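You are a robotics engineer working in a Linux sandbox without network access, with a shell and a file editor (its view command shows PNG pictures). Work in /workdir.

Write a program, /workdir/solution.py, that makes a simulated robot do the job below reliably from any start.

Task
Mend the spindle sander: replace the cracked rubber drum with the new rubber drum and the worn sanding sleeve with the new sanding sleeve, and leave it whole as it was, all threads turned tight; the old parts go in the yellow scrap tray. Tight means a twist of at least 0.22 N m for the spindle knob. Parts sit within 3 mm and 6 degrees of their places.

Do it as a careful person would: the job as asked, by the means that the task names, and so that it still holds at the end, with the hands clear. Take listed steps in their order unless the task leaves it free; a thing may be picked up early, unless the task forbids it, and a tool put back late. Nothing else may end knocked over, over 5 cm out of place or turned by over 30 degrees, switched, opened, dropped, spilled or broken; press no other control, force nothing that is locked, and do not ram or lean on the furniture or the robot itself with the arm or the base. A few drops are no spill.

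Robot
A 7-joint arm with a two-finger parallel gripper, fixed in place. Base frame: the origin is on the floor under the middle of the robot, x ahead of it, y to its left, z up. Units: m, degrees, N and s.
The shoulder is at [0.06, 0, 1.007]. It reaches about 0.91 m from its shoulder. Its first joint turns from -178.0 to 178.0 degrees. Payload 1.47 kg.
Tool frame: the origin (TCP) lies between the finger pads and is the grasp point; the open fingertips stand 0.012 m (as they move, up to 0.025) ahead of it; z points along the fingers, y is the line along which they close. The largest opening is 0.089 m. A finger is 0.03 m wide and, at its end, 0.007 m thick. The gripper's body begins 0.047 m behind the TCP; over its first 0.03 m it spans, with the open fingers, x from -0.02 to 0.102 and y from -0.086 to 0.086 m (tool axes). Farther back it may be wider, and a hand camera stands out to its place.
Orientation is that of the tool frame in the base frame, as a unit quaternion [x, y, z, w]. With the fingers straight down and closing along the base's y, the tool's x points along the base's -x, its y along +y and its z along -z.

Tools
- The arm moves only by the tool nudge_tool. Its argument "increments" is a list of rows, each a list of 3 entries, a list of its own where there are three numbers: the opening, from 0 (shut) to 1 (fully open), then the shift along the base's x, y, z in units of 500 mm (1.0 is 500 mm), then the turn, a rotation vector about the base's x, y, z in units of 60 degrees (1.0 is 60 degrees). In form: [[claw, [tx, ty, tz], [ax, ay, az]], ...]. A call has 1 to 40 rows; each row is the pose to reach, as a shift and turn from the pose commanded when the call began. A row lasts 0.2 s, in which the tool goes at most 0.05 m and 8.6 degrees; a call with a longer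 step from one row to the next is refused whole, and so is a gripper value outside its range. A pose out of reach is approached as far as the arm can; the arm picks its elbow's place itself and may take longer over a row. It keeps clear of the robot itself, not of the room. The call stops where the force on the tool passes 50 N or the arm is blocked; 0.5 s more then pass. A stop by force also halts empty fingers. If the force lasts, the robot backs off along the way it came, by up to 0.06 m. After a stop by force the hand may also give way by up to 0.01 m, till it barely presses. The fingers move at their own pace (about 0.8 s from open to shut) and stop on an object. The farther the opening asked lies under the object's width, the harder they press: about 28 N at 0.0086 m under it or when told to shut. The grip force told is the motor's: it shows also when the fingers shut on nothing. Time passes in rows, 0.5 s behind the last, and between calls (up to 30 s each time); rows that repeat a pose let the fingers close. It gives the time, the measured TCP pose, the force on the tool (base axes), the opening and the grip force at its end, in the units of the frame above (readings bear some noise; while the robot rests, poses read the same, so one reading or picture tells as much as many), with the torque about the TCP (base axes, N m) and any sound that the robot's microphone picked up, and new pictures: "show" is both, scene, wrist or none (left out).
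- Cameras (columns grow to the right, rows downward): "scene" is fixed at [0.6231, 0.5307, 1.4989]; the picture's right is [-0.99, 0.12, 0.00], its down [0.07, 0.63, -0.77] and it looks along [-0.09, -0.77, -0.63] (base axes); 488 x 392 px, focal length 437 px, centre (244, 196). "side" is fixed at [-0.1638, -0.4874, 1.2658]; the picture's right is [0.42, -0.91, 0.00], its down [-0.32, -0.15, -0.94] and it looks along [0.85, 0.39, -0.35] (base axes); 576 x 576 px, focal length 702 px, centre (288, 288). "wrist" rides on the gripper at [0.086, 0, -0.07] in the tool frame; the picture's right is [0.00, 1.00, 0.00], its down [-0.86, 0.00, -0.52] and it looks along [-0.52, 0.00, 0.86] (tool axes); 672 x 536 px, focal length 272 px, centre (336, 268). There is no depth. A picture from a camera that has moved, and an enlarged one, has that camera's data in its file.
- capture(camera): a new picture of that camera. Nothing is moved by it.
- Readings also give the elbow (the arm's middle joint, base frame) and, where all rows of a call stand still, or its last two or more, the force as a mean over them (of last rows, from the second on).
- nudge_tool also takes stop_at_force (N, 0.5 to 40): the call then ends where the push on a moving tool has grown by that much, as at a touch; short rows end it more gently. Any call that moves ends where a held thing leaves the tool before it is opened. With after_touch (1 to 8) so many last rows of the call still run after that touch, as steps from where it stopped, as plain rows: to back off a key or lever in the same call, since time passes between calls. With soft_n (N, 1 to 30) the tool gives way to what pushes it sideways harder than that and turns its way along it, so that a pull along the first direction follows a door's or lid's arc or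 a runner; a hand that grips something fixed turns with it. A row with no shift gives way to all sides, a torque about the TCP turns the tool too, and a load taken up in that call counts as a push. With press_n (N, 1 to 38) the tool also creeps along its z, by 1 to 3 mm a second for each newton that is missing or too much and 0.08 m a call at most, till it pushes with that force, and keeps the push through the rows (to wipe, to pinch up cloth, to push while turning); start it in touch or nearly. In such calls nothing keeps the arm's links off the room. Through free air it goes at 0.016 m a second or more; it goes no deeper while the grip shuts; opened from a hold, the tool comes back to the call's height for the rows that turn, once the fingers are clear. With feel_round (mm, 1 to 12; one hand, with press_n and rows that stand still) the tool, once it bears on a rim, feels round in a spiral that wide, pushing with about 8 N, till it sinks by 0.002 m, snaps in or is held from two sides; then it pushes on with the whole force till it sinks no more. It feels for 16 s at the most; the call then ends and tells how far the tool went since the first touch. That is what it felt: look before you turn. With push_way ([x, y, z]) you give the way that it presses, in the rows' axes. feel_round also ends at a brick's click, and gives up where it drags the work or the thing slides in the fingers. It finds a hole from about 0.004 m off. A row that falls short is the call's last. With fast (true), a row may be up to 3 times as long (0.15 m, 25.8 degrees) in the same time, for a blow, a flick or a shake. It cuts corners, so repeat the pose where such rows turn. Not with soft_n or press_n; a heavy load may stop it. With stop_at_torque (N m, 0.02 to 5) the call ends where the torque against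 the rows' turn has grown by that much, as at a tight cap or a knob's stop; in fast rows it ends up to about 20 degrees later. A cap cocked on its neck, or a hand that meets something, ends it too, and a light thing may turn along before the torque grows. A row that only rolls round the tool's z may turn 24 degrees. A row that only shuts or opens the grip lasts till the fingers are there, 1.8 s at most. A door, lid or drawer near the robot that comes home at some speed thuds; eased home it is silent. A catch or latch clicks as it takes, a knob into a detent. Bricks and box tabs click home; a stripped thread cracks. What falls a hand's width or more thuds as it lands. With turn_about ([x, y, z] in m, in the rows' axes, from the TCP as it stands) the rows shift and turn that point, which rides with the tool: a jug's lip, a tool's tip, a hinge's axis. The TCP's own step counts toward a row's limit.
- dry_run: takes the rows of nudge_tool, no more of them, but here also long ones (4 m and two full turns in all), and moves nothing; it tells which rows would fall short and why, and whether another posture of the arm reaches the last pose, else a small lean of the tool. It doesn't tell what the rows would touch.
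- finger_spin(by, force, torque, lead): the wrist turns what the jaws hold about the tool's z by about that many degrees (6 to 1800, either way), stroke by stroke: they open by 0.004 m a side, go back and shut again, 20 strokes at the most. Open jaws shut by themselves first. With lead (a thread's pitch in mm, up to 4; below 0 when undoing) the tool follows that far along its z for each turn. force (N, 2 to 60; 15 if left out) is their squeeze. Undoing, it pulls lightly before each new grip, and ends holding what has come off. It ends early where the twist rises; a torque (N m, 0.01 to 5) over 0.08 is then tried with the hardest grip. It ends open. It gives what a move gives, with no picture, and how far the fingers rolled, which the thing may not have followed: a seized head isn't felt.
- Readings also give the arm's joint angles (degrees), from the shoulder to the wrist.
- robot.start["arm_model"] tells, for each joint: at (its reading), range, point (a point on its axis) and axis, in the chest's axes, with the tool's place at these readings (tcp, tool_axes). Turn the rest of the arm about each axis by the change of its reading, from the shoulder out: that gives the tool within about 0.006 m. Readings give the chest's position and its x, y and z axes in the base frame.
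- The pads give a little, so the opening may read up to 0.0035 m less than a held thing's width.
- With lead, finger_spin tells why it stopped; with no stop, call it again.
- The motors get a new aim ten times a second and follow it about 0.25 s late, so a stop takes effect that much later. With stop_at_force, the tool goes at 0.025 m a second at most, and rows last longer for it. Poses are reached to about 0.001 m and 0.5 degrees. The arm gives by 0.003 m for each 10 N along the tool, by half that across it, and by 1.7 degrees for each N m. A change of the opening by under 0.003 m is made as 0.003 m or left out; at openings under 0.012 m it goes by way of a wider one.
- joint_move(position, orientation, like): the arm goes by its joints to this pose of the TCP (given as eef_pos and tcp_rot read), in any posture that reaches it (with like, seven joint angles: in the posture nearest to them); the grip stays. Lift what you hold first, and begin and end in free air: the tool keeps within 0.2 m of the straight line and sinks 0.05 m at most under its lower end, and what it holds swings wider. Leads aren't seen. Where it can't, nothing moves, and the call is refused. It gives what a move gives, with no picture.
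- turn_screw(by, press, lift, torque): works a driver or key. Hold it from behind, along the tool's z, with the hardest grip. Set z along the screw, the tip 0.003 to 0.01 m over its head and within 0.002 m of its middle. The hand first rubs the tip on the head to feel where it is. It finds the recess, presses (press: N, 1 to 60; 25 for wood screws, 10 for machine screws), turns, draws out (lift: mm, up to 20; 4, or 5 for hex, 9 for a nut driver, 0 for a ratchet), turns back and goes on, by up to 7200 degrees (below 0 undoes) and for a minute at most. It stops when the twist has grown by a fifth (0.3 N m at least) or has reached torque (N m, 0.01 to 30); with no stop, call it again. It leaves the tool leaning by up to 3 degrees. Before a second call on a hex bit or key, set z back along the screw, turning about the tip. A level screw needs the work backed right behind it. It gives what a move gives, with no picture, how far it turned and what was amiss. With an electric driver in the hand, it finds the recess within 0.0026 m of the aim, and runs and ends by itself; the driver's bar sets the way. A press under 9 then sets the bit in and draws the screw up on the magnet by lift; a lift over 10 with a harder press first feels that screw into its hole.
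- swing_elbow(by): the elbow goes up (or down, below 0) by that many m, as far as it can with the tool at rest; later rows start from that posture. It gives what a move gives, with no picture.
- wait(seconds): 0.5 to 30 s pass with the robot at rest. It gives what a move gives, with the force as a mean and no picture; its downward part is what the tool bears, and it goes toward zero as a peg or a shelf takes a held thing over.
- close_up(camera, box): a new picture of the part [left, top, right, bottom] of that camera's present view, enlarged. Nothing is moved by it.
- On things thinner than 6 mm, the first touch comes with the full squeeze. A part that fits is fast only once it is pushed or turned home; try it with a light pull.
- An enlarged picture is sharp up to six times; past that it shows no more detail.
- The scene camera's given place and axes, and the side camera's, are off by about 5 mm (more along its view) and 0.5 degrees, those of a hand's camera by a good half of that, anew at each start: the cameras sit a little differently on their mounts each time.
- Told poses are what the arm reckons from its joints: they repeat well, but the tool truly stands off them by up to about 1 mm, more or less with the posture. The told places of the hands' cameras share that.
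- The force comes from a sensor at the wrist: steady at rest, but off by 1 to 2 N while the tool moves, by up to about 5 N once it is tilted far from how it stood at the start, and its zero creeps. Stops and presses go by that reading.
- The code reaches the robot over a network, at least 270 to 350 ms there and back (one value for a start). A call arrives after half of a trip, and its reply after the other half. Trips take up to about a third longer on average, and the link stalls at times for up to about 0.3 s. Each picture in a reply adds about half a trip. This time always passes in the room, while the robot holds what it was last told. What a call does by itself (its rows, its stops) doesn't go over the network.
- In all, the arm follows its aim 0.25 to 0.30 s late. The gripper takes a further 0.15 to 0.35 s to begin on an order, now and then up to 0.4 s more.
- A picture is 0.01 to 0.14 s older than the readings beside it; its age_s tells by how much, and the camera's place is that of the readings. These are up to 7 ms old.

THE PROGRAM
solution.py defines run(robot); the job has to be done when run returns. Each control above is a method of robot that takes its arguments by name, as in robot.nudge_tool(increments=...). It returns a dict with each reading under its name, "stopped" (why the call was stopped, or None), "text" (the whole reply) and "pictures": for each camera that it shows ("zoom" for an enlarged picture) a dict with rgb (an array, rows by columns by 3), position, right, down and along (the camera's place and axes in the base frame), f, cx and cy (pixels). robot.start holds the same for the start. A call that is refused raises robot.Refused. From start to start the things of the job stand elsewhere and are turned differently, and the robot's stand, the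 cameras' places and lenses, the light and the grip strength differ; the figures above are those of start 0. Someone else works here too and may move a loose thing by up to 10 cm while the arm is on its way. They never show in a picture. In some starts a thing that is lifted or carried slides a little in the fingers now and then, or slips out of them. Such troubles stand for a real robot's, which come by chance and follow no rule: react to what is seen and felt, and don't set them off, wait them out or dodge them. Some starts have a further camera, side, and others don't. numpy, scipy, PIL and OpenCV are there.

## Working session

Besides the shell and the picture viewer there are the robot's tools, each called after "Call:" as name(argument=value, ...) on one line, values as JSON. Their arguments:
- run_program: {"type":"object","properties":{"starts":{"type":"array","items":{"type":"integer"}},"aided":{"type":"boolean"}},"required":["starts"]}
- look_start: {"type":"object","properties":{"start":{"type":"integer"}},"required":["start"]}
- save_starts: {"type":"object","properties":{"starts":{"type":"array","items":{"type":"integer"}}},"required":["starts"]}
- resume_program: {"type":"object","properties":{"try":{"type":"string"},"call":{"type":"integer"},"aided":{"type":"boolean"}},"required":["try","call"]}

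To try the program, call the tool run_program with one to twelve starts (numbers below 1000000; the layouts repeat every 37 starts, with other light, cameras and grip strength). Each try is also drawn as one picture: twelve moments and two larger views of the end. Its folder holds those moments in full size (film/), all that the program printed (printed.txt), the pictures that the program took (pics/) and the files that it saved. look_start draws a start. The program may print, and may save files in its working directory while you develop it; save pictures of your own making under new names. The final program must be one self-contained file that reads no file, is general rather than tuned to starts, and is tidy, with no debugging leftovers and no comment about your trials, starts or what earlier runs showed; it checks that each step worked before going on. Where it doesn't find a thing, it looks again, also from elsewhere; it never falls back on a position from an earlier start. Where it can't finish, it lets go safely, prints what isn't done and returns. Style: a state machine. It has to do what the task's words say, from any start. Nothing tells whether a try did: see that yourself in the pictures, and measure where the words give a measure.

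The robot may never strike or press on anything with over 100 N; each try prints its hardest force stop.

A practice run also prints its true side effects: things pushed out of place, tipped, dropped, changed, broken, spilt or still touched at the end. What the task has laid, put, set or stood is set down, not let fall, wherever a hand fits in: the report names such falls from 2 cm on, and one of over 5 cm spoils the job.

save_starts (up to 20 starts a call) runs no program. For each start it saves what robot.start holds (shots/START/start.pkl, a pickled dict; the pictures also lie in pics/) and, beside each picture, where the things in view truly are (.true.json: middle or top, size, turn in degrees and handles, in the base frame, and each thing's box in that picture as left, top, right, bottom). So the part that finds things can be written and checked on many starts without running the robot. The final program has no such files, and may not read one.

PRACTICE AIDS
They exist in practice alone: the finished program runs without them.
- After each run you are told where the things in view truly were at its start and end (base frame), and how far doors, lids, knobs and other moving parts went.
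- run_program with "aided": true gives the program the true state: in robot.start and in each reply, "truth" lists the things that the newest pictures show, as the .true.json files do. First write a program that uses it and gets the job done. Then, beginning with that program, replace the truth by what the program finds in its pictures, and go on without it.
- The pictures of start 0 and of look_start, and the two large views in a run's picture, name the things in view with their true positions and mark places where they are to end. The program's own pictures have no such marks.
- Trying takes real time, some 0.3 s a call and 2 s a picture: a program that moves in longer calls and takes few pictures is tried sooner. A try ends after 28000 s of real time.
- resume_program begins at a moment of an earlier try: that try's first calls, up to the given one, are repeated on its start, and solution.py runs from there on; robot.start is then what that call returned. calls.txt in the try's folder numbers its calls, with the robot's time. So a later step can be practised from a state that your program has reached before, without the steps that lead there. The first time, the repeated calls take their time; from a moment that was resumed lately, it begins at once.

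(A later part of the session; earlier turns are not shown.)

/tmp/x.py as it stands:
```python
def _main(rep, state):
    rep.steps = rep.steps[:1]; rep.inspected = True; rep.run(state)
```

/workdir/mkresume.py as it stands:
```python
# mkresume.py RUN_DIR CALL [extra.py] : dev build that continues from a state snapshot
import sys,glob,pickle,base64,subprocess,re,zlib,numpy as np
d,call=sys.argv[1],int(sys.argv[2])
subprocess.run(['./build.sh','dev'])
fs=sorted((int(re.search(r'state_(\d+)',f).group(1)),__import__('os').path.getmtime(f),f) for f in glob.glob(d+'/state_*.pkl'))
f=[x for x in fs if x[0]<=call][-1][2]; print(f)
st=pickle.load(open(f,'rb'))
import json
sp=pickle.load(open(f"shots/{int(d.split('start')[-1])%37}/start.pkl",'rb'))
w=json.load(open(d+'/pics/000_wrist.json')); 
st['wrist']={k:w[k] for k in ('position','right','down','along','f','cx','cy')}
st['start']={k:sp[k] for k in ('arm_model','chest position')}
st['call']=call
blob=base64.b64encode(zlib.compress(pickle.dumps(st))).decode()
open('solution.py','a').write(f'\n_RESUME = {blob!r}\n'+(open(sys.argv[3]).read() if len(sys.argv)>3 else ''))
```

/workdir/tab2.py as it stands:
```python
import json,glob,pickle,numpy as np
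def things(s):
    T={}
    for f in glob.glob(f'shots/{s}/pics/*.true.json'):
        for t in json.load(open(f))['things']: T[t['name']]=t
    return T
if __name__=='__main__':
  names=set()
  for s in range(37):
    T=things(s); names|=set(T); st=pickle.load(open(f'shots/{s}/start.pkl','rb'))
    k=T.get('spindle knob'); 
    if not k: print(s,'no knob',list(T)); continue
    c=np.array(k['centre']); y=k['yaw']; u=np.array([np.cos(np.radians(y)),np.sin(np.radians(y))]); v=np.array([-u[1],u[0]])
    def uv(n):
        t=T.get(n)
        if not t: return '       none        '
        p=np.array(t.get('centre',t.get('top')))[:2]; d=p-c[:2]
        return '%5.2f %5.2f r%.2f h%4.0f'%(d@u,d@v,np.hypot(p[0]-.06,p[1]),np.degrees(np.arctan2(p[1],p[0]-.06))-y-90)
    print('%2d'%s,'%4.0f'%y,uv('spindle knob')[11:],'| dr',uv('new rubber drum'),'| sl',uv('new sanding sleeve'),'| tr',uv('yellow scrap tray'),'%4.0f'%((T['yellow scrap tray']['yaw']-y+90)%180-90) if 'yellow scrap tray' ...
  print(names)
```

```bash
cd /workdir && cat src/45_find.py; cat devwrap.py
```

```text
# ---------------------------------------------------------------------------
# Finding things
# ---------------------------------------------------------------------------

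# The score that a match needs:
CERTAIN = 0.48  # to end a search at once
SURE = 0.40     # to be believed where the thing is not expected
LIKELY = 0.25   # to be believed where it is
FAINT = 0.15    # to be worth a closer look

# How much better it has to be:
SLANT_TOLL = 0.03   # in an odd pose, which has more freedom
EDGE_TOLL = 0.13    # for a disc on its edge, which looks much like any straight line


def lobes(shape):
    return spinning(24.0, 12.0) if shape.lobe else []


def find_insert(view, near, reach):
    return match([view], INSERT, Pose(near), sliding(reach, 0.005))


def find_sander(views, centre, azimuth):
    """The plate's pose round the insert, turned so that across it leads away from the robot."""
    found = match(views, PLATE, Pose(centre, spin=azimuth - 90.0), sliding(0.0, 0.001) + spinning(88.0, 2.0))
    if found.score < LIKELY:
        raise Setback("the sander's plate is not seen clearly")
    return Pose(centre, spin=found.pose.spin)


def find_leaflet(views, bench):
    sander = bench.sander
    guess = Pose(sander.offset(0.0, 0.18, 0.132 - SANDER_HEIGHT), spin=sander.spin)
    found = match(views, LEAFLET, guess, [Freedom(0.3, 0.008, shift=level(sander.spin)), Freedom(
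        0.08, 0.008, shift=level(sander.spin + 90.0))] + spinning(14.0, 2.0), keep=6)
    return found.pose if found.score > LIKELY else None


def find_tray(view, bench, near, reach):
    return match([view], TRAY, Pose(at_height(near, bench.top + TRAY_RIM)), sliding(reach, 0.006) + spinning(87.0, 6.0))


def slants(tilt):
    """Whether a part with this tilt neither stands nor lies flat."""
    return 0.5 < tilt % 90.0 < 89.5


def turning(shape, pose, step):
    """The freedoms of a resting part to turn: its lobes if it stands, its axis if it lies or leans."""
    if pose.stands:
        return lobes(shape)
    return [Freedom(90.0 if not (slants(pose.tilt) or shape.lobe) else 180.0, step, veer=1.0)]


def may_rest(view, bench, shape, places, floor):
    """Which places have this floor under them: the plate, or the bench with its top seen on opposite sides."""
    below = np.column_stack([places[:, :2], np.full(len(places), floor)])
    around = view.project(below[:, None] + (shape.radius + 0.011) * level(np.arange(0.0, 360.0, 15.0)))
    flanked = np.minimum(*np.hsplit(view.sample(view.colour("bench or tray"), around), 2)).max(axis=1) > 0.5
    return (abs(bench.floor(places) - floor) < 0.01) & (flanked | (floor > bench.top))


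def sightings(view, bench, name, near, reach, tilt):
    """The places on the bench and the plate where a wide view may show a part at this tilt, the likeliest first."""
    shape, found = SHAPES[name], []
    for floor, middle, extent in ((bench.top, near, reach), (bench.sander.centre[2], bench.sander.centre, 0.12)):
        def allowed(poses):
            places = poses.centre
            return (may_rest(view, bench, shape, places, floor) & (level_gap(places, near) < 1.2 * reach)
                    & bench.in_sight(view.eye, name, places))

        guess = Pose(at_height(middle, floor + shape.underside(tilted(tilt))), tilted(tilt))
        freedoms = sliding(extent, 0.25 * shape.radius) + turning(shape, guess, 15.0)
        found += matches([view], shape, guess, freedoms, allowed, keep=5)
    found.sort(reverse=True)
    return [each for i, each in enumerate(found) if each.score > FAINT
            and all(np.linalg.norm(each.pose.centre - better.pose.centre) > 0.012 for better in found[:i])]


def measure_resting(view, name, guess):
    """A close measure of a part that rests near the guess, and about as steeply."""
    shape = SHAPES[name]
    freedoms = sliding(0.012, 0.0012) + turning(shape, guess, 8.0)
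    if shape.lobe and not guess.stands:
        freedoms += lobes(shape) if slants(guess.tilt) else spinning(0.0, 15.0)
    elif slants(guess.tilt):
        freedoms += [Freedom(0.0, 5.0, tilt=unit(np.cross(UP, guess.axis))), Freedom(0.0, 0.005, shift=UP, toll=0.01)]
    return match([view], shape, guess, freedoms)


def measure_fallen(view, bench, name, point):
    """A close measure of a part that rests in any way on the line of sight to this point."""
    shape, best = SHAPES[name], Match()
    for floor, tilt in grid([bench.top, bench.sander.centre[2]], shape.tilts):
        place = view.on_plane(view.project(point[None]), floor + shape.underside(tilted(tilt)))[0]
        if abs(bench.floor(place) - floor) < 0.01:
            found = measure_resting(view, name, bench.resting(name, place, tilted(tilt)))
            if (found.pose and may_rest(view, bench, shape, found.pose.centre[None], floor)[0]
                    and bench.hidden_share(view.eye, name, found.pose) < 0.6):
                on_edge = shape.is_disc and tilt == 90.0
                best = max(best, replace(found, score=found.score - SLANT_TOLL * slants(tilt) - EDGE_TOLL * on_edge))
    return best


def measure_on_spindle(view, name, seat):
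    """A close measure of how high a part sits on the spindle."""
    shape = SHAPES[name]
    play = sliding(0.0005, 0.0005, 0.01)
    return match([view], shape, replace(seat, centre=seat.centre + 0.006 * UP),
                 [Freedom(0.012, 0.001, shift=UP)] + play + lobes(shape))


def measure_caught(view, bench, name):
    """A close measure of a part that hangs loosely anywhere on the spindle."""
    shape, seat = SHAPES[name], bench.seat(name)
    half = (STUD_TOP - shape.seat) / 2
    tipping = [Freedom(0.0, 6.0, tilt=way, toll=0.01) for way in (EAST, NORTH)]
    found = match([view], shape, replace(seat, centre=seat.centre + half * UP), [Freedom(half, 0.002, shift=UP)]
                  + sliding(max(shape.bore - 0.004, 0.0), 0.002, 0.005) + tipping + lobes(shape))
    return Match(found.pose and replace(found.pose, axis=UP), found.score - SLANT_TOLL)


def measure_held(view, shape, guess, tool, share=1.0):
    """A close measure of a part in the fingers, where it can slide and tip between the pads."""
    across, closing, along = tool.axes
    return match([view], shape, guess,
                 [Freedom(0.012 * share, 0.0012, shift=along, toll=0.002),
                  Freedom(0.006 * share, 0.0012, shift=across, toll=0.004),
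                  Freedom(0.0, 0.0008, shift=closing, toll=0.004),
                  Freedom(14.0 * share, 2.0, tilt=closing, toll=0.004)] + lobes(shape))


def unchanged_score(view, shape, pose):
    """How well the picture shows the part within a hair of this pose."""
    return match([view], shape, pose, [Freedom(0.0, 0.0002, shift=way, toll=0.01) for way in np.eye(3)], keep=1).score


# ======================= development wrapper =======================
import pickle as _pk, time as _tm, traceback as _tb, builtins as _bi
_LOG = open('log.txt', 'w')
def _log(*a): _bi.print(*a, file=_LOG, flush=True)
def print(*a):
    _log('PRINT', *a); _bi.print(*a)
class _G: off = np.zeros(3); state = ''; n = 0; truth = {}; k = 0; rep = None; t = 0
class _Proxy:
    def __init__(s, r): s._r = r; s.start = r.start; s.Refused = r.Refused; _truth(r.start)
    def __getattr__(s, name):
        f = getattr(s._r, name)
        def call(**kw):
            _G.n += 1
            if name == 'nudge_tool' and _G.rep: kw = _inject(kw)
            r = f(**kw); _truth(r)
            if 'eef_pos' in r:
                _G.t = r['time_s']
                inc = kw.get('increments'); o = {k: v for k, v in kw.items() if k not in ('increments', 'like', 'orientation', 'position')}
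                tl = Tool(np.array(r['eef_pos']), Rot.from_quat(r['tcp_rot']))
                ex = [l for l in r['text'].split('\n') if not l.startswith(('time_s', 'eef_pos', 'tcp_rot', 'contact_force', 'ft_torque', 'opening', 'grip_force', 'joint angles', 'elbow', 'chest', 'mean force', 'stopped', 'truth', 'joints allow')) and l.strip()]
                _log(f"#{_G.n} {r['time_s']:.1f} {name[:6]} {len(inc) if inc else ''} {o or ''} p{r['eef_pos']} h{tl.heading:.0f} l{angle_between(tl.axes[2], -UP):.1f} F{r['contact_force']} Tz{r['ft_torque'][2]} op{r['opening']} g{r['grip_force']} j{[round(j) for j in r['joint angles']]}", ('STOP ' + r['stopped'][:150]) if r['stopped'] else '', ex or '')
            else:
                for p in (r.get('pictures') or {}).values(): p['call'] = _G.n
                _log(f'#{_G.n} {name}', r['text'][:160].replace('\n', ' ') if name == 'dry_run' else '')
            return r
        return call
_DROP = dict(chance=0.0, most=0, left=None, rng=None, done=0, only=None)
def _inject(kw):
    arm, D = _G.rep.arm, _DROP
    if not arm.holding: D['left'] = None; return kw
    if D['rng'] is None: D['rng'] = np.random.default_rng(int(np.asarray(arm.start_view.rgb, np.int64).sum() + abs(arm.pose.position[0]) * 1e4))
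    if D['left'] is None:
        tall = _G.rep.shape.height > 0.03
        go = D['rng'].random() < D['chance'] and D['done'] < D['most'] and (not D['only'] or _G.rep.name in D['only'])
        D['left'] = D['rng'].uniform(0.05, 0.33 if tall else 0.17) if go else np.inf
    rows, at = kw['increments'], np.zeros(3)
    for i, row in enumerate(rows):
        p = 0.5 * np.array(row[1]); D['left'] -= np.linalg.norm(p - at); at = p
        if D['left'] < 0:
            D['left'] = np.inf; D['done'] += 1; w = min(1.0, (_G.rep.shape.span(_G.rep.held) + 0.02) / FULL_OPENING)
            new = rows[:i] + [[w] + r[1:] for r in rows[i:i + 4]]
            new += [new[-1]] * (i + 4 - len(new))
            _log('   INJECT drop', _G.rep.name, 'row', i); _G.injected = True
            return dict(kw, increments=new)
    return kw
_grips = Arm.grips
Arm.grips = lambda s: _grips(s) and not (s.holding and s.reply['opening'] > _G.rep.shape.span(_G.rep.held) + 0.008)
def _truth(r):
    for t in r.get('truth') or []:
        o = _G.truth.get(t['name']); _G.truth[t['name']] = t
        if o and (t['name'] in SHAPES or t['name'] in ('scrap tray', 'sander leaflet')) and 'centre' in t and _G.rep and (t['name'] != _G.rep.name or not _G.rep.arm.holding and _G.state in ('pick', 'search')) and (np.linalg.norm(np.subtract(o['centre'], t['centre'])) > 0.0025):
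            _log('   MOVED', t['name'], o['centre'], '->', t['centre'], t.get('tilt'))
_vi = View.__init__
def _vinit(s, picture, mount=np.zeros(6)):
    _vi(s, picture, mount); s.call = picture.get('call', 0)
View.__init__ = _vinit
_match = match
def match(views, shape, guess, freedoms, allowed=None, keep=3):
    import sys
    t = _tm.process_time(); m = _match(views, shape, guess, freedoms, allowed, keep); t = _tm.process_time() - t
    who = sys._getframe(1).f_code.co_name
    name = next((n for n in SHAPES if SHAPES[n] is getattr(shape, 'shape', shape)), 'scrap tray' if shape is TRAY else 'sander leaflet' if shape is LEAFLET else 'plate' if shape is PLATE else 'insert')
    if m.pose is None: return m
    _G.k += 1
    tr = _G.truth.get(name); o = ''
    if tr and 'centre' in tr: o = f"err{((m.pose.centre - tr['centre']) * 1000).round(1)} truetilt {tr.get('tilt')}"
    if who == 'measure_held' and tr:
        a = _G.rep.arm.pose; o += f" TRUEHELD{(a.axes @ (np.array(tr['centre']) + _G.off - a.position) * 1000).round(1)} held{(_G.rep.held.centre * 1000).round(1)} meas{(a.relate(m.pose).centre * 1000).round(1)}"
    _log(f"   M{_G.k} v{[v.call for v in views]} {who} {name} s{m.score:.2f} c{views[0].colour_score(shape, m.pose.stacked())[0]:.2f} at{m.pose.centre.round(4)} d{((m.pose.centre - guess.centre) * 1000).round(1)} tilt{m.pose.tilt:.1f} dt{angle_between(m.pose.axis, guess.axis):.1f} spin{m.pose.spin:.0f} {o} {t:.1f}s")
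    v = views[0]; im = (255 * (v.rgb / 255.) ** 0.6).astype(np.uint8).copy(); im[v.free == 0] //= 2
    for pts, vis in shape.outline(m.pose.stacked(), v.eye):
        for (x, y), k in zip(v.project(pts)[0], vis[0]):
            if k and abs(x) < 3000 and abs(y) < 3000: cv2.circle(im, (int(x * 16), int(y * 16)), 18, (0, 255, 0), -1, cv2.LINE_AA, 4)
    cv2.putText(im, f'M{_G.k} #{v.call} {who} {m.score:.2f}', (5, 525), 0, 0.7, (255, 255, 0), 2)
    if who not in ('insert_rim', 'unchanged_score') and (m.score > 0.2 or who.startswith('measure')): cv2.imwrite(f'm{_G.k:03d}.jpg', im[..., ::-1], [1, 80])
    _REC.append(dict(k=_G.k, who=who, name=name, calls=[v.call for v in views], guess=vars(guess), pose=vars(m.pose), score=m.score, truth=tr,
                     mount=_G.rep.arm.mount, tool=(_G.rep.arm.pose.position, _G.rep.arm.pose.turn.as_quat()), opening=_G.rep.arm.reply['opening']))
    return m
_REC = []
_sightings = sightings
def sightings(view, bench, name, near, reach, tilt):
    t = _tm.process_time(); f = _sightings(view, bench, name, near, reach, tilt); t = _tm.process_time() - t
    tr = _G.truth.get(name)
    _log(f"   SIGHT v{view.call} {name}", [(round(m.score, 2), m.pose.centre.round(3).tolist(), round(m.pose.tilt)) for m in f[:4]], 'true', tr and (tr.get('centre'), tr.get('tilt')), f'{t:.1f}s')
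    return f
def _timed(name):
    f = getattr(Planner, name); depth = [0]
    def g(self, *a, **k):
        t = _tm.process_time(); _G.depth = getattr(_G, 'depth', 0) + 1
        try: c = f(self, *a, **k)
        finally: _G.depth -= 1
        if not _G.depth: _log(f"   PLAN {name} cost{c.cost:.2f}", c and f"at{c.pose.centre.round(3)} tilt{c.pose.tilt:.0f} roll{self.arm.roll(c.tool):.0f} lean{angle_between(c.tool.axes[2], -UP) * np.sign(c.tool.axes[0][2] + 1e-6):.0f}", f'{_tm.process_time() - t:.1f}s')
        return c
    setattr(Planner, name, g)
_timed('grip'); _timed('set_down')
_cal = calibrate
def calibrate(views, centre):
    m, c = _cal(views, centre); k = _G.truth.get('spindle knob')
    _log('   CAL', (m[:3] * 1000).round(2), np.degrees(m[3:]).round(2), c.round(5), ((c - at_height(k['centre'], 0.824)) * 1000).round(2) if k else '')
    if k: _G.off = c - at_height(k['centre'], 0.824)
    return m, c
def _trace(name):
    f = getattr(Repair, name)
    def g(self):
        _G.state = name
        _log(f'== {name.upper()} {self.name} t={_G.t} next call {_G.n + 1}')
        _pk.dump(dict(state=name, insert=self.insert, bench=None if self.bench is None else {k: (vars(v) if isinstance(v, Pose) else {a: vars(b) for a, b in v.items()} if isinstance(v, dict) else v) for k, v in vars(self.bench).items()},
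                      left=len(self.steps), held=self.held and vars(self.held), seen=self.seen and vars(self.seen), holding=self.arm.holding, opening=self.arm.opening, mount=self.arm.mount, last_seen=self.last_seen, false_leads=self.false_leads, inspected=self.inspected, steps=[(n, g.name) for n, g in self.steps], off=_G.off,
                      start_pose=(self.arm.start_pose.position, self.arm.start_pose.turn.as_quat())),
                 open(f'state_{_G.n:04d}_{name}.pkl', 'wb'))
        return f(self)
    setattr(Repair, name, g)
for _s in State:
    if _s is not State.END: _trace(_s.name.lower())
_RESUME = None
def _restore(robot):
    import base64, zlib
    st = _pk.loads(zlib.decompress(base64.b64decode(_RESUME))); pr = _Proxy(robot)
    w = dict(st['wrist'], rgb=np.zeros((536, 672, 3), np.uint8))
    pr.start = {**robot.start, **st['start'], 'pictures': {'wrist': w}}
    if 'eef_pos' not in pr.start: pr.start.update({k: v for k, v in robot.wait(seconds=0.5).items() if k != 'pictures'})
    rep = Repair(pr); arm = rep.arm
    if 'start_pose' in st: arm.start_pose = Tool(st['start_pose'][0], Rot.from_quat(st['start_pose'][1]))
    else:
        v = arm.start_view; R = v.told_axes @ np.column_stack([[0, 1, 0], [-0.857, 0, -0.515], [-0.515, 0, 0.857]]).T
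        arm.start_pose = Tool(v.told_eye - R @ np.array([0.086, 0, -0.07]), Rot.from_matrix(R))
    b = st['bench']; rep.insert = st['insert']; rep.bench = Bench(Pose(**b['sander']))
    rep.bench.leaflet = b['leaflet'] and Pose(**b['leaflet']); rep.bench.tray = b['tray'] and Pose(**b['tray'])
    rep.bench.parts = {k: Pose(**v) for k, v in b['parts'].items()}
    rep.planner = Planner(arm, rep.bench); rep.steps = [(n, Goal[g]) for n, g in st['steps']]
    rep.held = st['held'] and Pose(**st['held']); rep.seen = st.get('seen') and Pose(**st['seen'])
    arm.holding, arm.opening, arm.mount = st['holding'], st['opening'], st['mount']
    rep.last_seen, rep.false_leads, rep.inspected = st['last_seen'], st['false_leads'], st['inspected']; _G.off = st.get('off', np.zeros(3)); _G.n = st['call']
    return rep, State[st['state'].upper()]
def _main(rep, state):
    rep.run(state)
def run(robot):
    t = _tm.process_time()
    try:
        _G.rep, state = _restore(robot) if _RESUME else (Repair(_Proxy(robot)), State.LOCATE)
        _main(_G.rep, state)
    except Exception:
        print(_tb.format_exc()[-1500:])
    _log('END', _G.t, 'cpu', _tm.process_time() - t); _pk.dump(_REC, open('rec.pkl', 'wb'))
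```

```bash
cd /workdir && cat src/50_repair.py
```

```text
# ---------------------------------------------------------------------------
# The job, as a state machine
# ---------------------------------------------------------------------------

class State(Enum):
    LOCATE = auto()     # find the sander
    SURVEY = auto()     # measure it, the camera and the things round it
    SEARCH = auto()     # look for the step's part
    PICK = auto()
    UNSCREW = auto()    # turn the knob off its thread
    LIFT = auto()
    PLACE = auto()
    TIGHTEN = auto()
    VERIFY = auto()     # see where the part has come to rest
    INSPECT = auto()    # see that the old parts are still in the tray
    RECOVER = auto()    # get the hand free after a setback
    GIVE_UP = auto()
    LET_GO = auto()
    RETREAT = auto()
    END = auto()


STEPS = [(KNOB, Goal.ASIDE), (SPACER, Goal.ASIDE), (FLANGE, Goal.ASIDE),
         (OLD_SLEEVE, Goal.TRAY), (OLD_DRUM, Goal.TRAY),
         (NEW_DRUM, Goal.SPINDLE), (NEW_SLEEVE, Goal.SPINDLE),
         (FLANGE, Goal.SPINDLE), (SPACER, Goal.SPINDLE), (KNOB, Goal.SPINDLE)]

WINDING_UP = {State.GIVE_UP: State.LET_GO, State.LET_GO: State.RETREAT, State.RETREAT: State.END}

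# Views of the insert: the hand's heading from straight away from the robot, its lean and its distance.
SURVEY_POSES = [(-90.0, 0.0, 0.29), (-90.0, 0.0, 0.165), (-90.0, -20.0, 0.2), (0.0, 20.0, 0.19),
                (90.0, 22.0, 0.19), (90.0, -20.0, 0.2), (90.0, 0.0, 0.165), (90.0, 0.0, 0.29)]

MOST_SETBACKS = 12      # in one step
TIGHT_TORQUE = 0.5      # N m at the wrist; the thread keeps well over the 0.22 that is asked
SEATED = 0.0025         # how far from its seat a fitted part may be found


class Repair:
    def __init__(self, robot):
        self.robot, self.arm = robot, Arm(robot)
        self.insert = self.bench = self.planner = None
        self.steps = list(STEPS)
        self.choice = None          # the grip or set-down that the hand is on its way to
        self.held = Pose(np.zeros(3), -UP)  # the pose, in the tool frame, of the part in the fingers
        self.seen = None            # and how the camera last made it out there
        self.last_seen = None       # where the step's part was last known to be
        self.false_leads = []       # and where it only seemed to be
        self.setbacks = 0
        self.inspected = False

    def run(self, state=State.LOCATE):
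        while state is not State.END:
            try:
                state = getattr(self, state.name.lower())()
            except (Setback, self.robot.Refused) as setback:
                print(f"{state.name}, {self.name}: {setback}")
                state = self.after_setback(state)

    def after_setback(self, state):
        self.setbacks += 1
        if state in WINDING_UP:
            return WINDING_UP[state]
        if self.setbacks > MOST_SETBACKS:
            return State.GIVE_UP
        return State.LOCATE if state in (State.LOCATE, State.SURVEY) else State.RECOVER

    def next_step(self):
        print(f"The {self.name} is {self.goal.value}.")
        self.steps.pop(0)
        self.setbacks, self.last_seen, self.false_leads = 0, None, []
        return State.PICK if self.steps else State.INSPECT

    @property
    def name(self):
        return self.steps[0][0] if self.steps else KNOB

    @property
    def goal(self):
        return self.steps[0][1] if self.steps else Goal.SPINDLE

    @property
    def shape(self):
        return SHAPES[self.name]

    @property
    def carried(self):
        return self.arm.pose.carry(self.held)

    # -- getting about and looking --

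    def travel(self, goal):
        if not self.arm.pose.is_near(goal, 0.004, 2.0):
            load = self.shape.surface(self.held) if self.arm.holding else None
            self.arm.move(*self.planner.way(goal, load))

    def look(self):
        view = self.arm.look()
        if self.arm.holding:
            view.hide(self.shape.surface(self.carried))
        return view

    def look_at(self, name, pose, margin=0.012):
        """An enlarged picture of a part, without what the sander hides of it."""
        points = SHAPES[name].surface(pose)
        view = self.arm.look_at(np.vstack([points + margin * way for way in np.vstack([np.eye(3), -np.eye(3)])]))
        for block in self.bench.casing():
            if block.hides(view.eye, points[block.distance(points) > 0.003]).any():
                view.hide(block.corners)
        return view

    def look_down_on(self, point, side, ahead=-0.04):
        """A wide view from above a point, with the camera to one side of the hand."""
        heading = self.arm.azimuth(point) + side
        above = at_height(point, self.bench.sander.centre[2] + 0.2) + ahead * level(heading)
        self.travel(self.arm.within_reach(Tool.facing(above, heading)))
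        return self.look()

    @property
    def near_side(self):
        """The side of the hand to which the camera has the shorter way."""
        return np.copysign(90.0, -self.arm.roll(self.arm.pose))

    def viewpoints(self, first):
        """Where to look from, and with the camera on which side, beginning over the given point."""
        others = [self.bench.sander.offset(*point) for point in grid([-0.22, 0.0, 0.2], [-0.12, 0.08])]
        points = [first] + sorted(others, key=lambda point: level_gap(point, first))
        return [(point, side) for point in points for side in (self.near_side, -self.near_side)]

    def spot(self, view, name, near, reach):
        """The best that enlarged pictures make of the places where a wide view may show a part."""
        def doubted(found):
            leads = sum(level_gap(found.pose.centre, lead) < 0.015 for lead in self.false_leads) if found.pose else 0
            return replace(found, score=found.score * 0.7 ** leads)

        best = Match()
        for tilt in (0.0, 90.0):
            for each in sorted(map(doubted, sightings(view, self.bench, name, near, reach, tilt)), reverse=True)[:4]:
                close_view = self.look_at(name, each.pose, 0.018)
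                best = max(best, doubted(measure_fallen(close_view, self.bench, name, each.pose.centre)))
                if best.score > CERTAIN:
                    return best
        return best

    def note_tray(self, view):
        """Notes where the tray now is; true if the view shows it."""
        bench = self.bench
        if not bench.tray or level_gap(bench.tray.centre, self.arm.pose.position) > 0.25:
            return False
        found = find_tray(view, bench, bench.tray.centre, 0.12)
        if found.score > SURE:
            bench.tray = found.pose
        return found.score > SURE

    def note_parts(self, view):
        """Looks for those other loose parts near the hand that the view misses at their places."""
        bench, hand = self.bench, self.arm.pose.position
        for name, shape in SHAPES.items():
            pose = bench.parts.get(name)
            missed = not pose or (level_gap(pose.centre, hand) < 0.25 and not bench.on_spindle(pose)
                                  and view.misses(shape, pose) and bench.hidden_share(view.eye, name, pose) < 0.1)
            if missed and name != self.name:
                found = self.spot(view, name, pose.centre if pose else hand, 0.14)
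                if found.score > SURE:
                    bench.parts[name] = found.pose

    def look_round(self, view=None):
        """Notes what has been moved; true if the tray is seen."""
        view = view or self.look()
        tray_seen = self.note_tray(view)
        self.note_parts(view)
        return tray_seen

    def measure(self, viewpoint):
        """Sees exactly where the step's part rests, and whether things round it have been moved."""
        pose = self.bench.parts[self.name]
        self.travel(viewpoint)
        self.look_round()
        found = measure_resting(self.look_at(self.name, pose), self.name, pose)
        if found.score < LIKELY:
            self.false_leads.append(pose.centre)
            raise Setback("it is not where it was thought to be")
        self.bench.parts[self.name] = found.pose

    def seek_tray(self):
        bench = self.bench
        for point, side in self.viewpoints(bench.tray.centre if bench.tray else bench.sander.offset(-0.2, -0.05)):
            view = self.look_down_on(point, side)
            found = find_tray(view, bench, point, 0.2)
            if found.score > SURE:
                bench.tray = found.pose
                return self.note_parts(view)
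        raise Setback("the scrap tray is not to be seen")

    # -- gripping --

    def choose(self, choice, purpose):
        if not choice:
            raise Setback(f"there is no room to {purpose}")
        self.choice = choice
        return choice

    def open_fingers(self):
        self.arm.set_opening(self.shape.span(self.held) + SPARE_OPENING)

    def shape_in_grip(self):
        share = 1.0 - self.arm.reply["opening"] / self.shape.span(self.held)
        return Squeezed(self.shape, self.arm.pose.axes[1], share) if self.shape.soft else self.shape

    def close_fingers(self):
        """Grips the part, and sees how it sits between the pads."""
        arm, width = self.arm, self.shape.span(self.held)
        arm.set_opening(max(width - self.shape.squeeze, 0.0))
        if not arm.grips() or abs(arm.reply["opening"] - width) > 0.005:
            self.false_leads += [self.choice.pose.centre] * (arm.reply["opening"] < 0.5 * width)
            raise Setback("it is not between the fingers")
        rested = self.bench.parts.pop(self.name)
        arm.holding, self.seen, self.choice = True, self.held, None
        self.planner.failed.clear()
        found = measure_held(self.look_at(self.name, self.carried), self.shape_in_grip(), self.carried, arm.pose,
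                             share=0.4 if rested.stands else 1.0)
        if found.score > LIKELY:
            self.seen = arm.pose.relate(found.pose)
            self.held = replace(self.held, centre=self.held.centre + self.seen.centre * NORTH) if rested.stands else self.seen

    def check_grip(self):
        """Sees whether the part has slid in the fingers since the last look, and by how much."""
        tool, shape = self.arm.pose, self.shape_in_grip()
        before = tool.carry(self.seen)
        view = self.look_at(self.name, before)
        found = measure_held(view, shape, before, tool)
        if found.score < max(LIKELY, 1.4 * unchanged_score(view, shape, before)):
            return
        seen = tool.relate(found.pose)
        if np.linalg.norm(seen.centre - self.seen.centre) > 0.0015 or angle_between(seen.axis, self.seen.axis) > 3.0:
            print(f"The {self.name} has slid in the fingers.")
            self.held = Pose(self.held.centre + seen.centre - self.seen.centre,
                             turn_between(self.seen.axis, seen.axis).apply(self.held.axis), seen.spin)
            self.seen = seen

    def set_on(self, choice):
        """Lowers the part till it, or a fingertip beside it, touches down."""
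        arm = self.arm
        touched = arm.probe(choice.tool.moved(-0.01 * UP), force=3.0, step=0.002)
        if not touched or arm.pose.position[2] - choice.tool.position[2] > 0.012:
            raise Setback("it does not come to rest where it should")

    def slide_on(self, choice):
        """Lowers the part over the spindle, and feels for the way in where it catches."""
        arm = self.arm
        bottom = choice.tool.position[2] + (THREAD_RUN if self.name == KNOB else 0.0)
        for radius_mm in (0, 3, 3, 5, 0):
            arm.probe(arm.aim.raised_to(min(bottom, arm.pose.position[2]) - 0.006), force=4.0)
            if arm.pose.position[2] - bottom < SEATED:
                return
            if radius_mm:
                arm.feel_down(radius_mm)
        if arm.pose.position[2] - bottom > 0.007:
            raise Setback("it does not go down on the spindle")

    def rise(self, pose):
        """Takes the open hand up from a part."""
        self.arm.move(self.arm.within_reach(self.planner.hover(self.name, Choice(0.0, pose, self.arm.aim))), step=0.015)

    # -- states --

    def locate(self):
        arm = self.arm
        everywhere = at_height(arm.shoulder, USUAL_PLATE_HEIGHT)
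        pictures = self.robot.start["pictures"]
        if self.setbacks:
            pictures = {name: self.robot.capture(camera=name)["pictures"][name] for name in pictures}
        found = max(find_insert(View(picture), everywhere, 0.85) for picture in pictures.values())
        for turn in (0.0, 50.0, -50.0, 100.0, -100.0):
            if found.score > SURE:
                break
            arm.unfold(turn)
            found = find_insert(arm.look(), everywhere, 0.85)
        if found.score <= SURE:
            raise Setback("the sander is not to be seen")
        self.insert = found.pose.centre
        return State.SURVEY

    def survey(self):
        arm, azimuth = self.arm, self.arm.azimuth(self.insert)
        arm.unfold(azimuth)
        views = [arm.look()]
        found = find_insert(views[0], self.insert, 0.08)
        if found.score < LIKELY:
            raise Setback("the sander is not where it seemed to be")
        centre = found.pose.centre
        self.bench = bench = Bench(find_sander(views, centre, azimuth))
        self.planner = Planner(arm, bench)
        surroundings = centre + 0.044 * INSERT.CIRCLE
        close_views = [arm.look_at(surroundings)]
        for side, lean, distance in SURVEY_POSES:
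            tool = Tool.facing(centre, azimuth + side, lean)
            self.travel(arm.within_reach(tool.moved(-distance * tool.axes[2])))
            close_views.append(arm.look_at(surroundings))
            if distance > 0.25:
                views.append(arm.look())
        arm.mount, centre = calibrate(close_views, centre)
        for view in views:
            view.remount(arm.mount)

        self.bench = bench = Bench(find_sander(views, centre, azimuth))
        self.planner = Planner(arm, bench)
        bench.leaflet = find_leaflet(views, bench)
        found = max(find_tray(view, bench, centre, 0.4) for view in views)
        bench.tray = found.pose if found.score > SURE else None
        for name in (NEW_DRUM, NEW_SLEEVE):
            found = max([each for view in views for each in sightings(view, bench, name, centre, 0.35, 0.0)],
                        default=Match())
            if found.score > LIKELY:
                bench.parts[name] = found.pose
        self.setbacks = 0
        return State.PICK

    def search(self):
        """Looks from place to place, and the longer it has looked the less clear a sighting it takes."""
        bench, name, best = self.bench, self.name, Match()
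        bench.parts.pop(name, None)
        first = bench.sander.offset(0.18, 0.0) if self.last_seen is None else self.last_seen
        if level_gap(first, bench.sander.centre) < 0.06:
            self.look_round(self.look_down_on(bench.sander.centre, self.near_side, ahead=0.02))
            view = self.look_at(name, bench.seat(name), 0.04)
            best = max(measure_on_spindle(view, name, bench.seat(name)), measure_caught(view, bench, name))
        viewpoints = self.viewpoints(first)
        for needed in np.maximum(CERTAIN - 0.025 * np.arange(len(viewpoints) + 1), 0.3):
            if best.score > needed:
                bench.parts[name] = best.pose
                settled = self.goal is Goal.TRAY and bench.in_tray(best.pose) and self.setbacks > 3
                return self.next_step() if settled else State.PICK
            if viewpoints:
                point, side = viewpoints.pop(0)
                view = self.look_down_on(point, side)
                self.look_round(view)
                best = max(best, self.spot(view, name, point, 0.2))
        raise Setback("it is not to be seen")

    def pick(self):
        arm, bench, name = self.arm, self.bench, self.name
        if self.goal is Goal.TRAY and not bench.tray:
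            self.seek_tray()
        if name not in bench.parts:
            return State.SEARCH
        for looks in range(6):
            pose = bench.parts[name]
            self.last_seen = pose.centre
            choice = self.choose(self.planner.grip(name, pose, self.goal), "grip it")
            above, self.held = self.planner.hover(name, choice), self.planner.holding(name, choice)
            arm.opening = min(arm.opening, self.shape.span(self.held) + SPARE_OPENING)
            if bench.on_spindle(pose):
                break
            viewpoint = self.planner.viewpoint(name, pose, above)
            if looks and arm.pose.is_near(viewpoint, 0.004, 8.0):
                break
            self.measure(viewpoint)
        self.travel(above)
        self.open_fingers()
        arm.settle(above)
        if arm.probe(choice.tool, force=6.0, step=0.005):
            raise Setback("the fingers met something")
        arm.settle(choice.tool)
        if name == KNOB and bench.on_spindle(pose):
            return State.UNSCREW
        self.close_fingers()
        return State.LIFT

    def unscrew(self):
        arm = self.arm
        for _ in range(6):
            arm.spin(-1080.0, force=30.0, torque=1.0)
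            if arm.reply["grip_force"] > 2.0 and abs(arm.reply["opening"] - self.shape.width) < 0.005:
                self.close_fingers()
                return State.LIFT
        raise Setback("the knob does not come off")

    def lift(self):
        arm = self.arm
        above = self.planner.hover(self.name, Choice(0.0, self.carried, arm.pose), self.held)
        if not arm.pose.is_near(above, 0.002, 1.0) and arm.probe(above, force=30.0, step=0.005):
            raise Setback("it sticks")
        self.check_grip()
        return State.PLACE

    def place(self):
        arm, bench, name = self.arm, self.bench, self.name
        for looks in range(6):
            choice = self.choose(self.planner.set_down(name, self.held, self.goal), "set it down")
            above = self.planner.hover(name, choice, self.held)
            if looks and arm.pose.is_near(above, 0.004, 8.0):
                break
            self.travel(above)
            tray_seen = not bench.on_spindle(choice.pose) and self.look_round()
            if bench.in_tray(choice.pose) and not (tray_seen or looks):
                self.seek_tray()
            self.check_grip()
        self.travel(above)
        arm.settle(above)
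        if bench.on_spindle(choice.pose):
            self.slide_on(choice)
        else:
            self.set_on(choice)
        bench.parts[name], self.last_seen, self.choice = choice.pose, choice.pose.centre, None
        self.planner.failed.clear()
        self.open_fingers()
        return State.TIGHTEN if name == KNOB and bench.on_spindle(choice.pose) else State.VERIFY

    def tighten(self):
        arm = self.arm
        started = Pose(self.bench.seat(KNOB).centre + THREAD_RUN * UP)
        arm.settle(self.planner.grip_on(KNOB, started, arm.pose.heading, 0.0))
        for _ in range(5):
            if "torque" in (arm.spin(900.0, force=20.0, torque=TIGHT_TORQUE) or ""):
                return State.VERIFY
        raise Setback("the knob does not turn tight")

    def verify(self):
        bench, name = self.bench, self.name
        pose = bench.parts[name]
        self.rise(pose)
        if bench.on_spindle(pose):
            found = measure_on_spindle(self.look_at(name, pose), name, bench.seat(name))
            if found.score < LIKELY:
                raise Setback("it is not to be seen on the spindle")
            bench.parts[name] = found.pose
        else:
            self.measure(self.planner.viewpoint(name, pose, self.arm.aim))
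        pose = bench.parts[name]
        reached = {Goal.ASIDE: pose.tilt < 10.0 and not bench.on_spindle(pose), Goal.TRAY: bench.in_tray(pose),
                   Goal.SPINDLE: np.linalg.norm(pose.centre - bench.seat(name).centre) < SEATED}
        if reached[self.goal]:
            return self.next_step()
        self.setbacks += 1
        return State.PICK if self.setbacks <= MOST_SETBACKS else State.GIVE_UP

    def inspect(self):
        if not self.inspected:
            self.inspected = True
            self.seek_tray()
            self.steps = [(name, Goal.TRAY) for name in (OLD_SLEEVE, OLD_DRUM)
                          if not self.bench.in_tray(self.bench.parts[name])]
        return State.SEARCH if self.steps else State.RETREAT

    def recover(self):
        arm = self.arm
        if self.choice:
            self.planner.failed.append(self.choice.tool)
        self.choice = None
        if arm.holding:
            return State.LIFT
        if self.name not in self.bench.parts:
            self.last_seen = arm.pose.position
        self.open_fingers()
        arm.move(arm.within_reach(arm.pose.kept_over(self.bench.crest(Pose(arm.pose.position)) + 0.02)), step=0.015)
        return State.SEARCH if self.steps else State.RETREAT

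    def give_up(self):
        for name, goal in self.steps:
            print(f"Not done: the {name} is not {goal.value}.")
        if self.arm.holding:
            self.lift()
            choice = self.choose(self.planner.set_down(self.name, self.held, Goal.ASIDE), "set it down")
            self.travel(self.planner.hover(self.name, choice, self.held))
        return State.LET_GO

    def let_go(self):
        arm = self.arm
        if arm.holding:
            arm.probe(arm.aim.raised_to(self.bench.top), force=3.0)
        if self.bench:
            self.open_fingers()
            self.rise(self.carried)
        return State.RETREAT

    def retreat(self):
        arm = self.arm
        if self.bench:
            azimuth = arm.azimuth(self.bench.sander.centre)
            self.travel(Tool.facing(arm.shoulder + 0.4 * level(azimuth) + 0.12 * UP, azimuth + self.near_side))
        return State.END


def run(robot):
    Repair(robot).run()
```

```bash
cd /workdir && cp runs/028_start145/pics/000_wrist.json runs/029_start145/pics/ 2>/dev/null; ls runs/029_start145 | grep state | tail -20; python3 mkresume.py runs/029_start145 125 /tmp/x.py; cat t_plan.py | head -60; nproc
```

```text
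state_0440_search.pkl
state_0550_recover.pkl
state_0552_search.pkl
state_0612_pick.pkl
state_0628_recover.pkl
state_0630_search.pkl
state_0734_recover.pkl
state_0736_search.pkl
state_0850_recover.pkl
state_0852_search.pkl
state_0961_recover.pkl
state_0963_search.pkl
state_1074_recover.pkl
state_1076_search.pkl
state_1189_recover.pkl
state_1191_search.pkl
state_1284_pick.pkl
state_1312_give_up.pkl
state_1312_let_go.pkl
state_1314_retreat.pkl
1968 solution.py
runs/029_start145/state_0125_verify.pkl
# offline check of the planner on all layouts with a kinematic stand-in for the arm
from dev import *
from tab2 import things
import time,sys,os
class R:
    Refused=KeyError
    def dry_run(increments): return {'text':''}
def setup(s):
    T=things(s); R.start=pickle.load(open(f'shots/{s}/start.pkl','rb')); rep=Repair(R); arm=rep.arm
    k=T['spindle knob']; b=rep.bench=Bench(Pose(at_height(k['centre'],.824),spin=k['yaw'])); pl=rep.planner=Planner(arm,b)
    b.tray=Pose(at_height(T['yellow scrap tray']['top'],.77),spin=T['yellow scrap tray']['yaw'])
    f=f'shots/{s}/leaf.pkl'
    if not os.path.exists(f):
        best=Match()
        for c in ('side','scene','wrist'):
            v=View(R.start['pictures'][c]); sd=b.sander
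            m=match([v],LEAFLET,Pose(sd.offset(0,.18,.048),spin=sd.spin),[Freedom(.3,.008,shift=level(sd.spin)),Freedom(.08,.008,shift=level(sd.spin+90))]+spinning(14,2),keep=4); best=max(best,m)
        pickle.dump(vars(best.pose),open(f,'wb'))
    b.leaflet=Pose(**pickle.load(open(f,'rb')))
    for n in (NEW_DRUM,NEW_SLEEVE): b.parts[n]=b.resting(n,np.array(T[n]['centre']))
    az=arm.azimuth(b.sander.centre); arm.pose=arm.aim=Tool.facing(b.sander.offset(0,-.05,.25),az+90); arm.reply=dict(arm.reply); arm.reply['joint angles']=[0]*7
    return rep
def step(rep,always=False):
    arm,b,pl=rep.arm,rep.bench,rep.planner; o=''
    def go(t,load=None):
        w=pl.way(t,load); arm.pose=arm.aim=t
    def lean(t): return angle_between(t.axes[2],-UP)*np.sign(t.axes[0][2]+1e-6)
    n=rep.name; p=b.parts[n]; t=time.time(); c=rep.choose(pl.grip(n,p,rep.goal),'grip'); t1=time.time()-t
    rep.held=pl.holding(n,c); arm.opening=min(arm.opening,rep.shape.span(rep.held)+SPARE_OPENING); go(pl.hover(n,c)); b.parts.pop(n); arm.opening=rep.shape.span(rep.held)-rep.shape.squeeze
    arm.pose=arm.aim=c.tool; arm.pose=arm.aim=pl.hover(n,Choice(0,rep.carried,c.tool),rep.held); over=arm.overreach(arm.pose)
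    t=time.time(); d=rep.choose(pl.set_down(n,rep.held,rep.goal),'set down'); t2=time.time()-t
    go(pl.hover(n,d,rep.held),rep.shape.surface(rep.held)); tg=b.parts[n]=d.pose; arm.opening=rep.shape.span(rep.held)+SPARE_OPENING; arm.pose=arm.aim=pl.hover(n,d)
    e=tg.centre-b.sander.centre
    if always or abs(lean(c.tool))>1 or c.cost>.5 or over>0 or max(t1,t2)>1.5: o+=f' | {n[:8]} r{arm.roll(c.tool):.0f} l{lean(c.tool):.0f}{"E" if by_ends(rep.held) else ""}>l{lean(d.tool):.0f} t{tg.tilt:.0f} c{c.cost:.2f},{d.cost:.2f} {t1:.1f}s'+(f' o{over:.3f}' if over>0 else '')
    if rep.goal is Goal.ASIDE or not(b.on_spindle(tg) or b.in_tray(tg)): o+=f' ({e@level(b.sander.spin):.2f},{e@level(b.sander.spin+90):.2f})'
    if (rep.goal is Goal.ASIDE and tg.tilt<10) or b.on_spindle(tg) or b.in_tray(tg): rep.steps.pop(0)
    return o
if __name__=='__main__':
  for s in ([int(a) for a in sys.argv[1:]] or range(37)):
    rep=setup(s); o=f'{s:2d}'; t0=time.time()
    try:
      for i in range(20):
        if rep.steps: o+=step(rep)
    except Setback as e: o+=f' FAIL {rep.name} {e}'
    print(o,f'{time.time()-t0:.1f}s',flush=True)
2
```

```bash
cd /workdir && (OMP_NUM_THREADS=1 nohup python3 t_plan.py > /tmp/t_plan.out 2>&1 &) ; echo started
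```

```text
started
```

Call:
resume_program(try="runs/029_start145", call=125, aided=true)

```text
start 145: the program ran to its end; ended at 464 s after 35 calls; force stops 0; side effects: none; picture: runs/031_start145/film.png
truly, at the start (base frame, m): new rubber drum middle [0.188, 0.476, 0.77], turned 112.0 degrees; new sanding sleeve middle [0.428, 0.453, 0.77], turned -32.0 degrees; top flange middle [0.223, 0.59, 0.892], turned -45.0 degrees; spindle spacer middle [0.223, 0.59, 0.906], turned -45.0 degrees; spindle knob middle [0.223, 0.59, 0.925], turned -45.0 degrees; worn sanding sleeve middle [0.223, 0.59, 0.857], turned -45.0 degrees; yellow scrap tray top [0.03, 0.779, 0.744], turned -39.0 degrees
truly, at the end (base frame, m): new rubber drum middle [0.188, 0.476, 0.77], turned 112.0 degrees; new sanding sleeve middle [0.428, 0.453, 0.77], turned -32.0 degrees; top flange middle [0.223, 0.59, 0.892], turned -45.0 degrees; spindle spacer middle [0.223, 0.59, 0.906], turned -45.0 degrees; spindle knob middle [0.002, 0.626, 0.751], turned -139.0 degrees; worn sanding sleeve middle [0.223, 0.59, 0.857], turned -45.0 degrees; yellow scrap tray top [0.03, 0.779, 0.744], turned -39.0 degrees
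The spindle knob is set aside.
```

```bash
cd /workdir && sleep 120; cat /tmp/t_plan.out | cut -c1-220; awk 'length>120{print FILENAME": "FNR": "length}' src/*.py; python3 -m pyflakes --version 2>&1 | head -1
```

```text
 0 (0.06,-0.05) (-0.06,-0.05) (0.06,0.05) 4.5s
 1 (0.06,-0.05) (-0.06,-0.05) (0.06,0.05) | new sand r120 l-24>l-24 t0 c2.67,2.00 4.2s (0.18,0.06) 8.8s
 2 (0.06,-0.05) (-0.06,-0.05) (0.06,0.05) 4.1s
 3 (0.06,-0.05) (-0.06,-0.05) (0.06,0.05) 3.9s
 4 (0.06,-0.05) (-0.06,-0.05) (0.06,0.05) 4.3s
 5 (0.06,-0.05) (-0.06,-0.05) (0.06,0.05) 4.5s
 6 (-0.06,-0.05) (0.06,-0.05) (0.06,0.05) 4.6s
 7 (0.06,-0.05) (-0.06,-0.05) (0.06,0.05) 4.3s
 8 (0.06,-0.05) (-0.06,-0.05) (0.06,0.05) 4.7s
 9 (0.06,-0.05) (-0.06,-0.05) (0.06,0.05) 4.2s
10 (-0.06,-0.05) (0.06,0.05) (0.00,-0.15) 4.8s
11 (0.06,-0.05) (-0.06,-0.05) (0.06,0.05) | cracked  r-90 l12>l12 t0 c0.40,0.04 0.7s 4.6s
12 (0.06,-0.05) (-0.06,-0.05) (0.06,0.05) 4.8s
13 (0.06,-0.05) (-0.06,-0.05) (0.06,0.05) 4.6s
14 (0.06,-0.05) (-0.06,-0.05) (0.00,-0.15) 4.0s
15 (0.06,-0.05) (-0.06,-0.05) (0.06,0.05) 4.4s
16 (0.06,-0.05) (-0.06,-0.05) (0.06,0.05) 4.8s
17 (0.06,-0.05) (-0.06,-0.05) (0.06,0.05) 4.3s
18 (-0.06,-0.05) (0.06,0.05) (-0.06,0.05) 4.2s
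19 (-0.06,-0.05) (0.06,0.05) (0.00,-0.15) 4.6s
20 (0.06,-0.05) (-0.06,-0.05) (0.06,0.05) | new sand r-30 l36>l36 t0 c2.53,2.00 2.1s (0.18,0.06) 7.6s
21 (0.06,-0.05) (-0.06,-0.05) (0.06,0.05) 4.7s
22 (0.06,-0.05) (-0.06,-0.05) (0.06,0.05) 4.6s
23 (0.06,-0.05) (-0.06,-0.05) (0.06,0.05) 4.7s
24 (0.06,-0.05) (-0.06,-0.05) (0.06,0.05) 4.7s
25 (0.06,-0.05) (-0.06,-0.05) (0.06,0.05) 4.9s
26 (0.06,-0.05) (-0.06,-0.05) (0.06,0.05) 4.8s
27 (0.06,-0.05) (-0.06,-0.05) (0.06,0.05) | new rubb r-60 l12>l12 t0 c2.55,2.00 8.2s (0.18,0.06) | new rubb r-60 l0>l0 t0 c0.01,0.01 0.2s o0.005 13.1s
28 (0.06,-0.05) (-0.06,-0.05) (0.06,0.05) | new rubb r120 l-24>l-24 t0 c2.50,2.00 4.3s (0.18,0.06) 8.8s
29 (0.06,-0.05) (-0.06,-0.05) (0.06,0.05) 4.7s
30 (0.06,-0.05) (-0.06,-0.05) (0.06,0.05) 4.6s
31 (0.06,-0.05) (-0.06,-0.05) (0.06,0.05) 4.3s
32 (0.06,-0.05) (-0.06,-0.05) (0.06,0.05) | new sand r-15 l20>l20 t0 c2.44,2.00 3.9s (0.18,0.06) 8.5s
33 (0.06,-0.05) (-0.06,-0.05) (0.06,0.05) 4.1s
34 (-0.06,-0.05) (0.06,0.05) (-0.06,0.05) | worn san r-60 l12>l12 t0 c0.38,0.02 0.6s | cracked  r-15 l28>l28 t0 c0.45,0.01 1.4s 5.8s
35 (0.06,-0.05) (-0.06,-0.05) (0.06,0.05) | cracked  r-90 l12>l12 t0 c0.41,0.05 0.9s 4.9s
36 (0.06,-0.05) (-0.06,-0.05) (0.06,0.05) 4.0s
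src/20_vision.py: 89: 126
src/40_bench.py: 150: 121
src/40_bench.py: 321: 122
src/40_bench.py: 326: 124
src/50_repair.py: 226: 126
python3.13: No module named pyflakes
```

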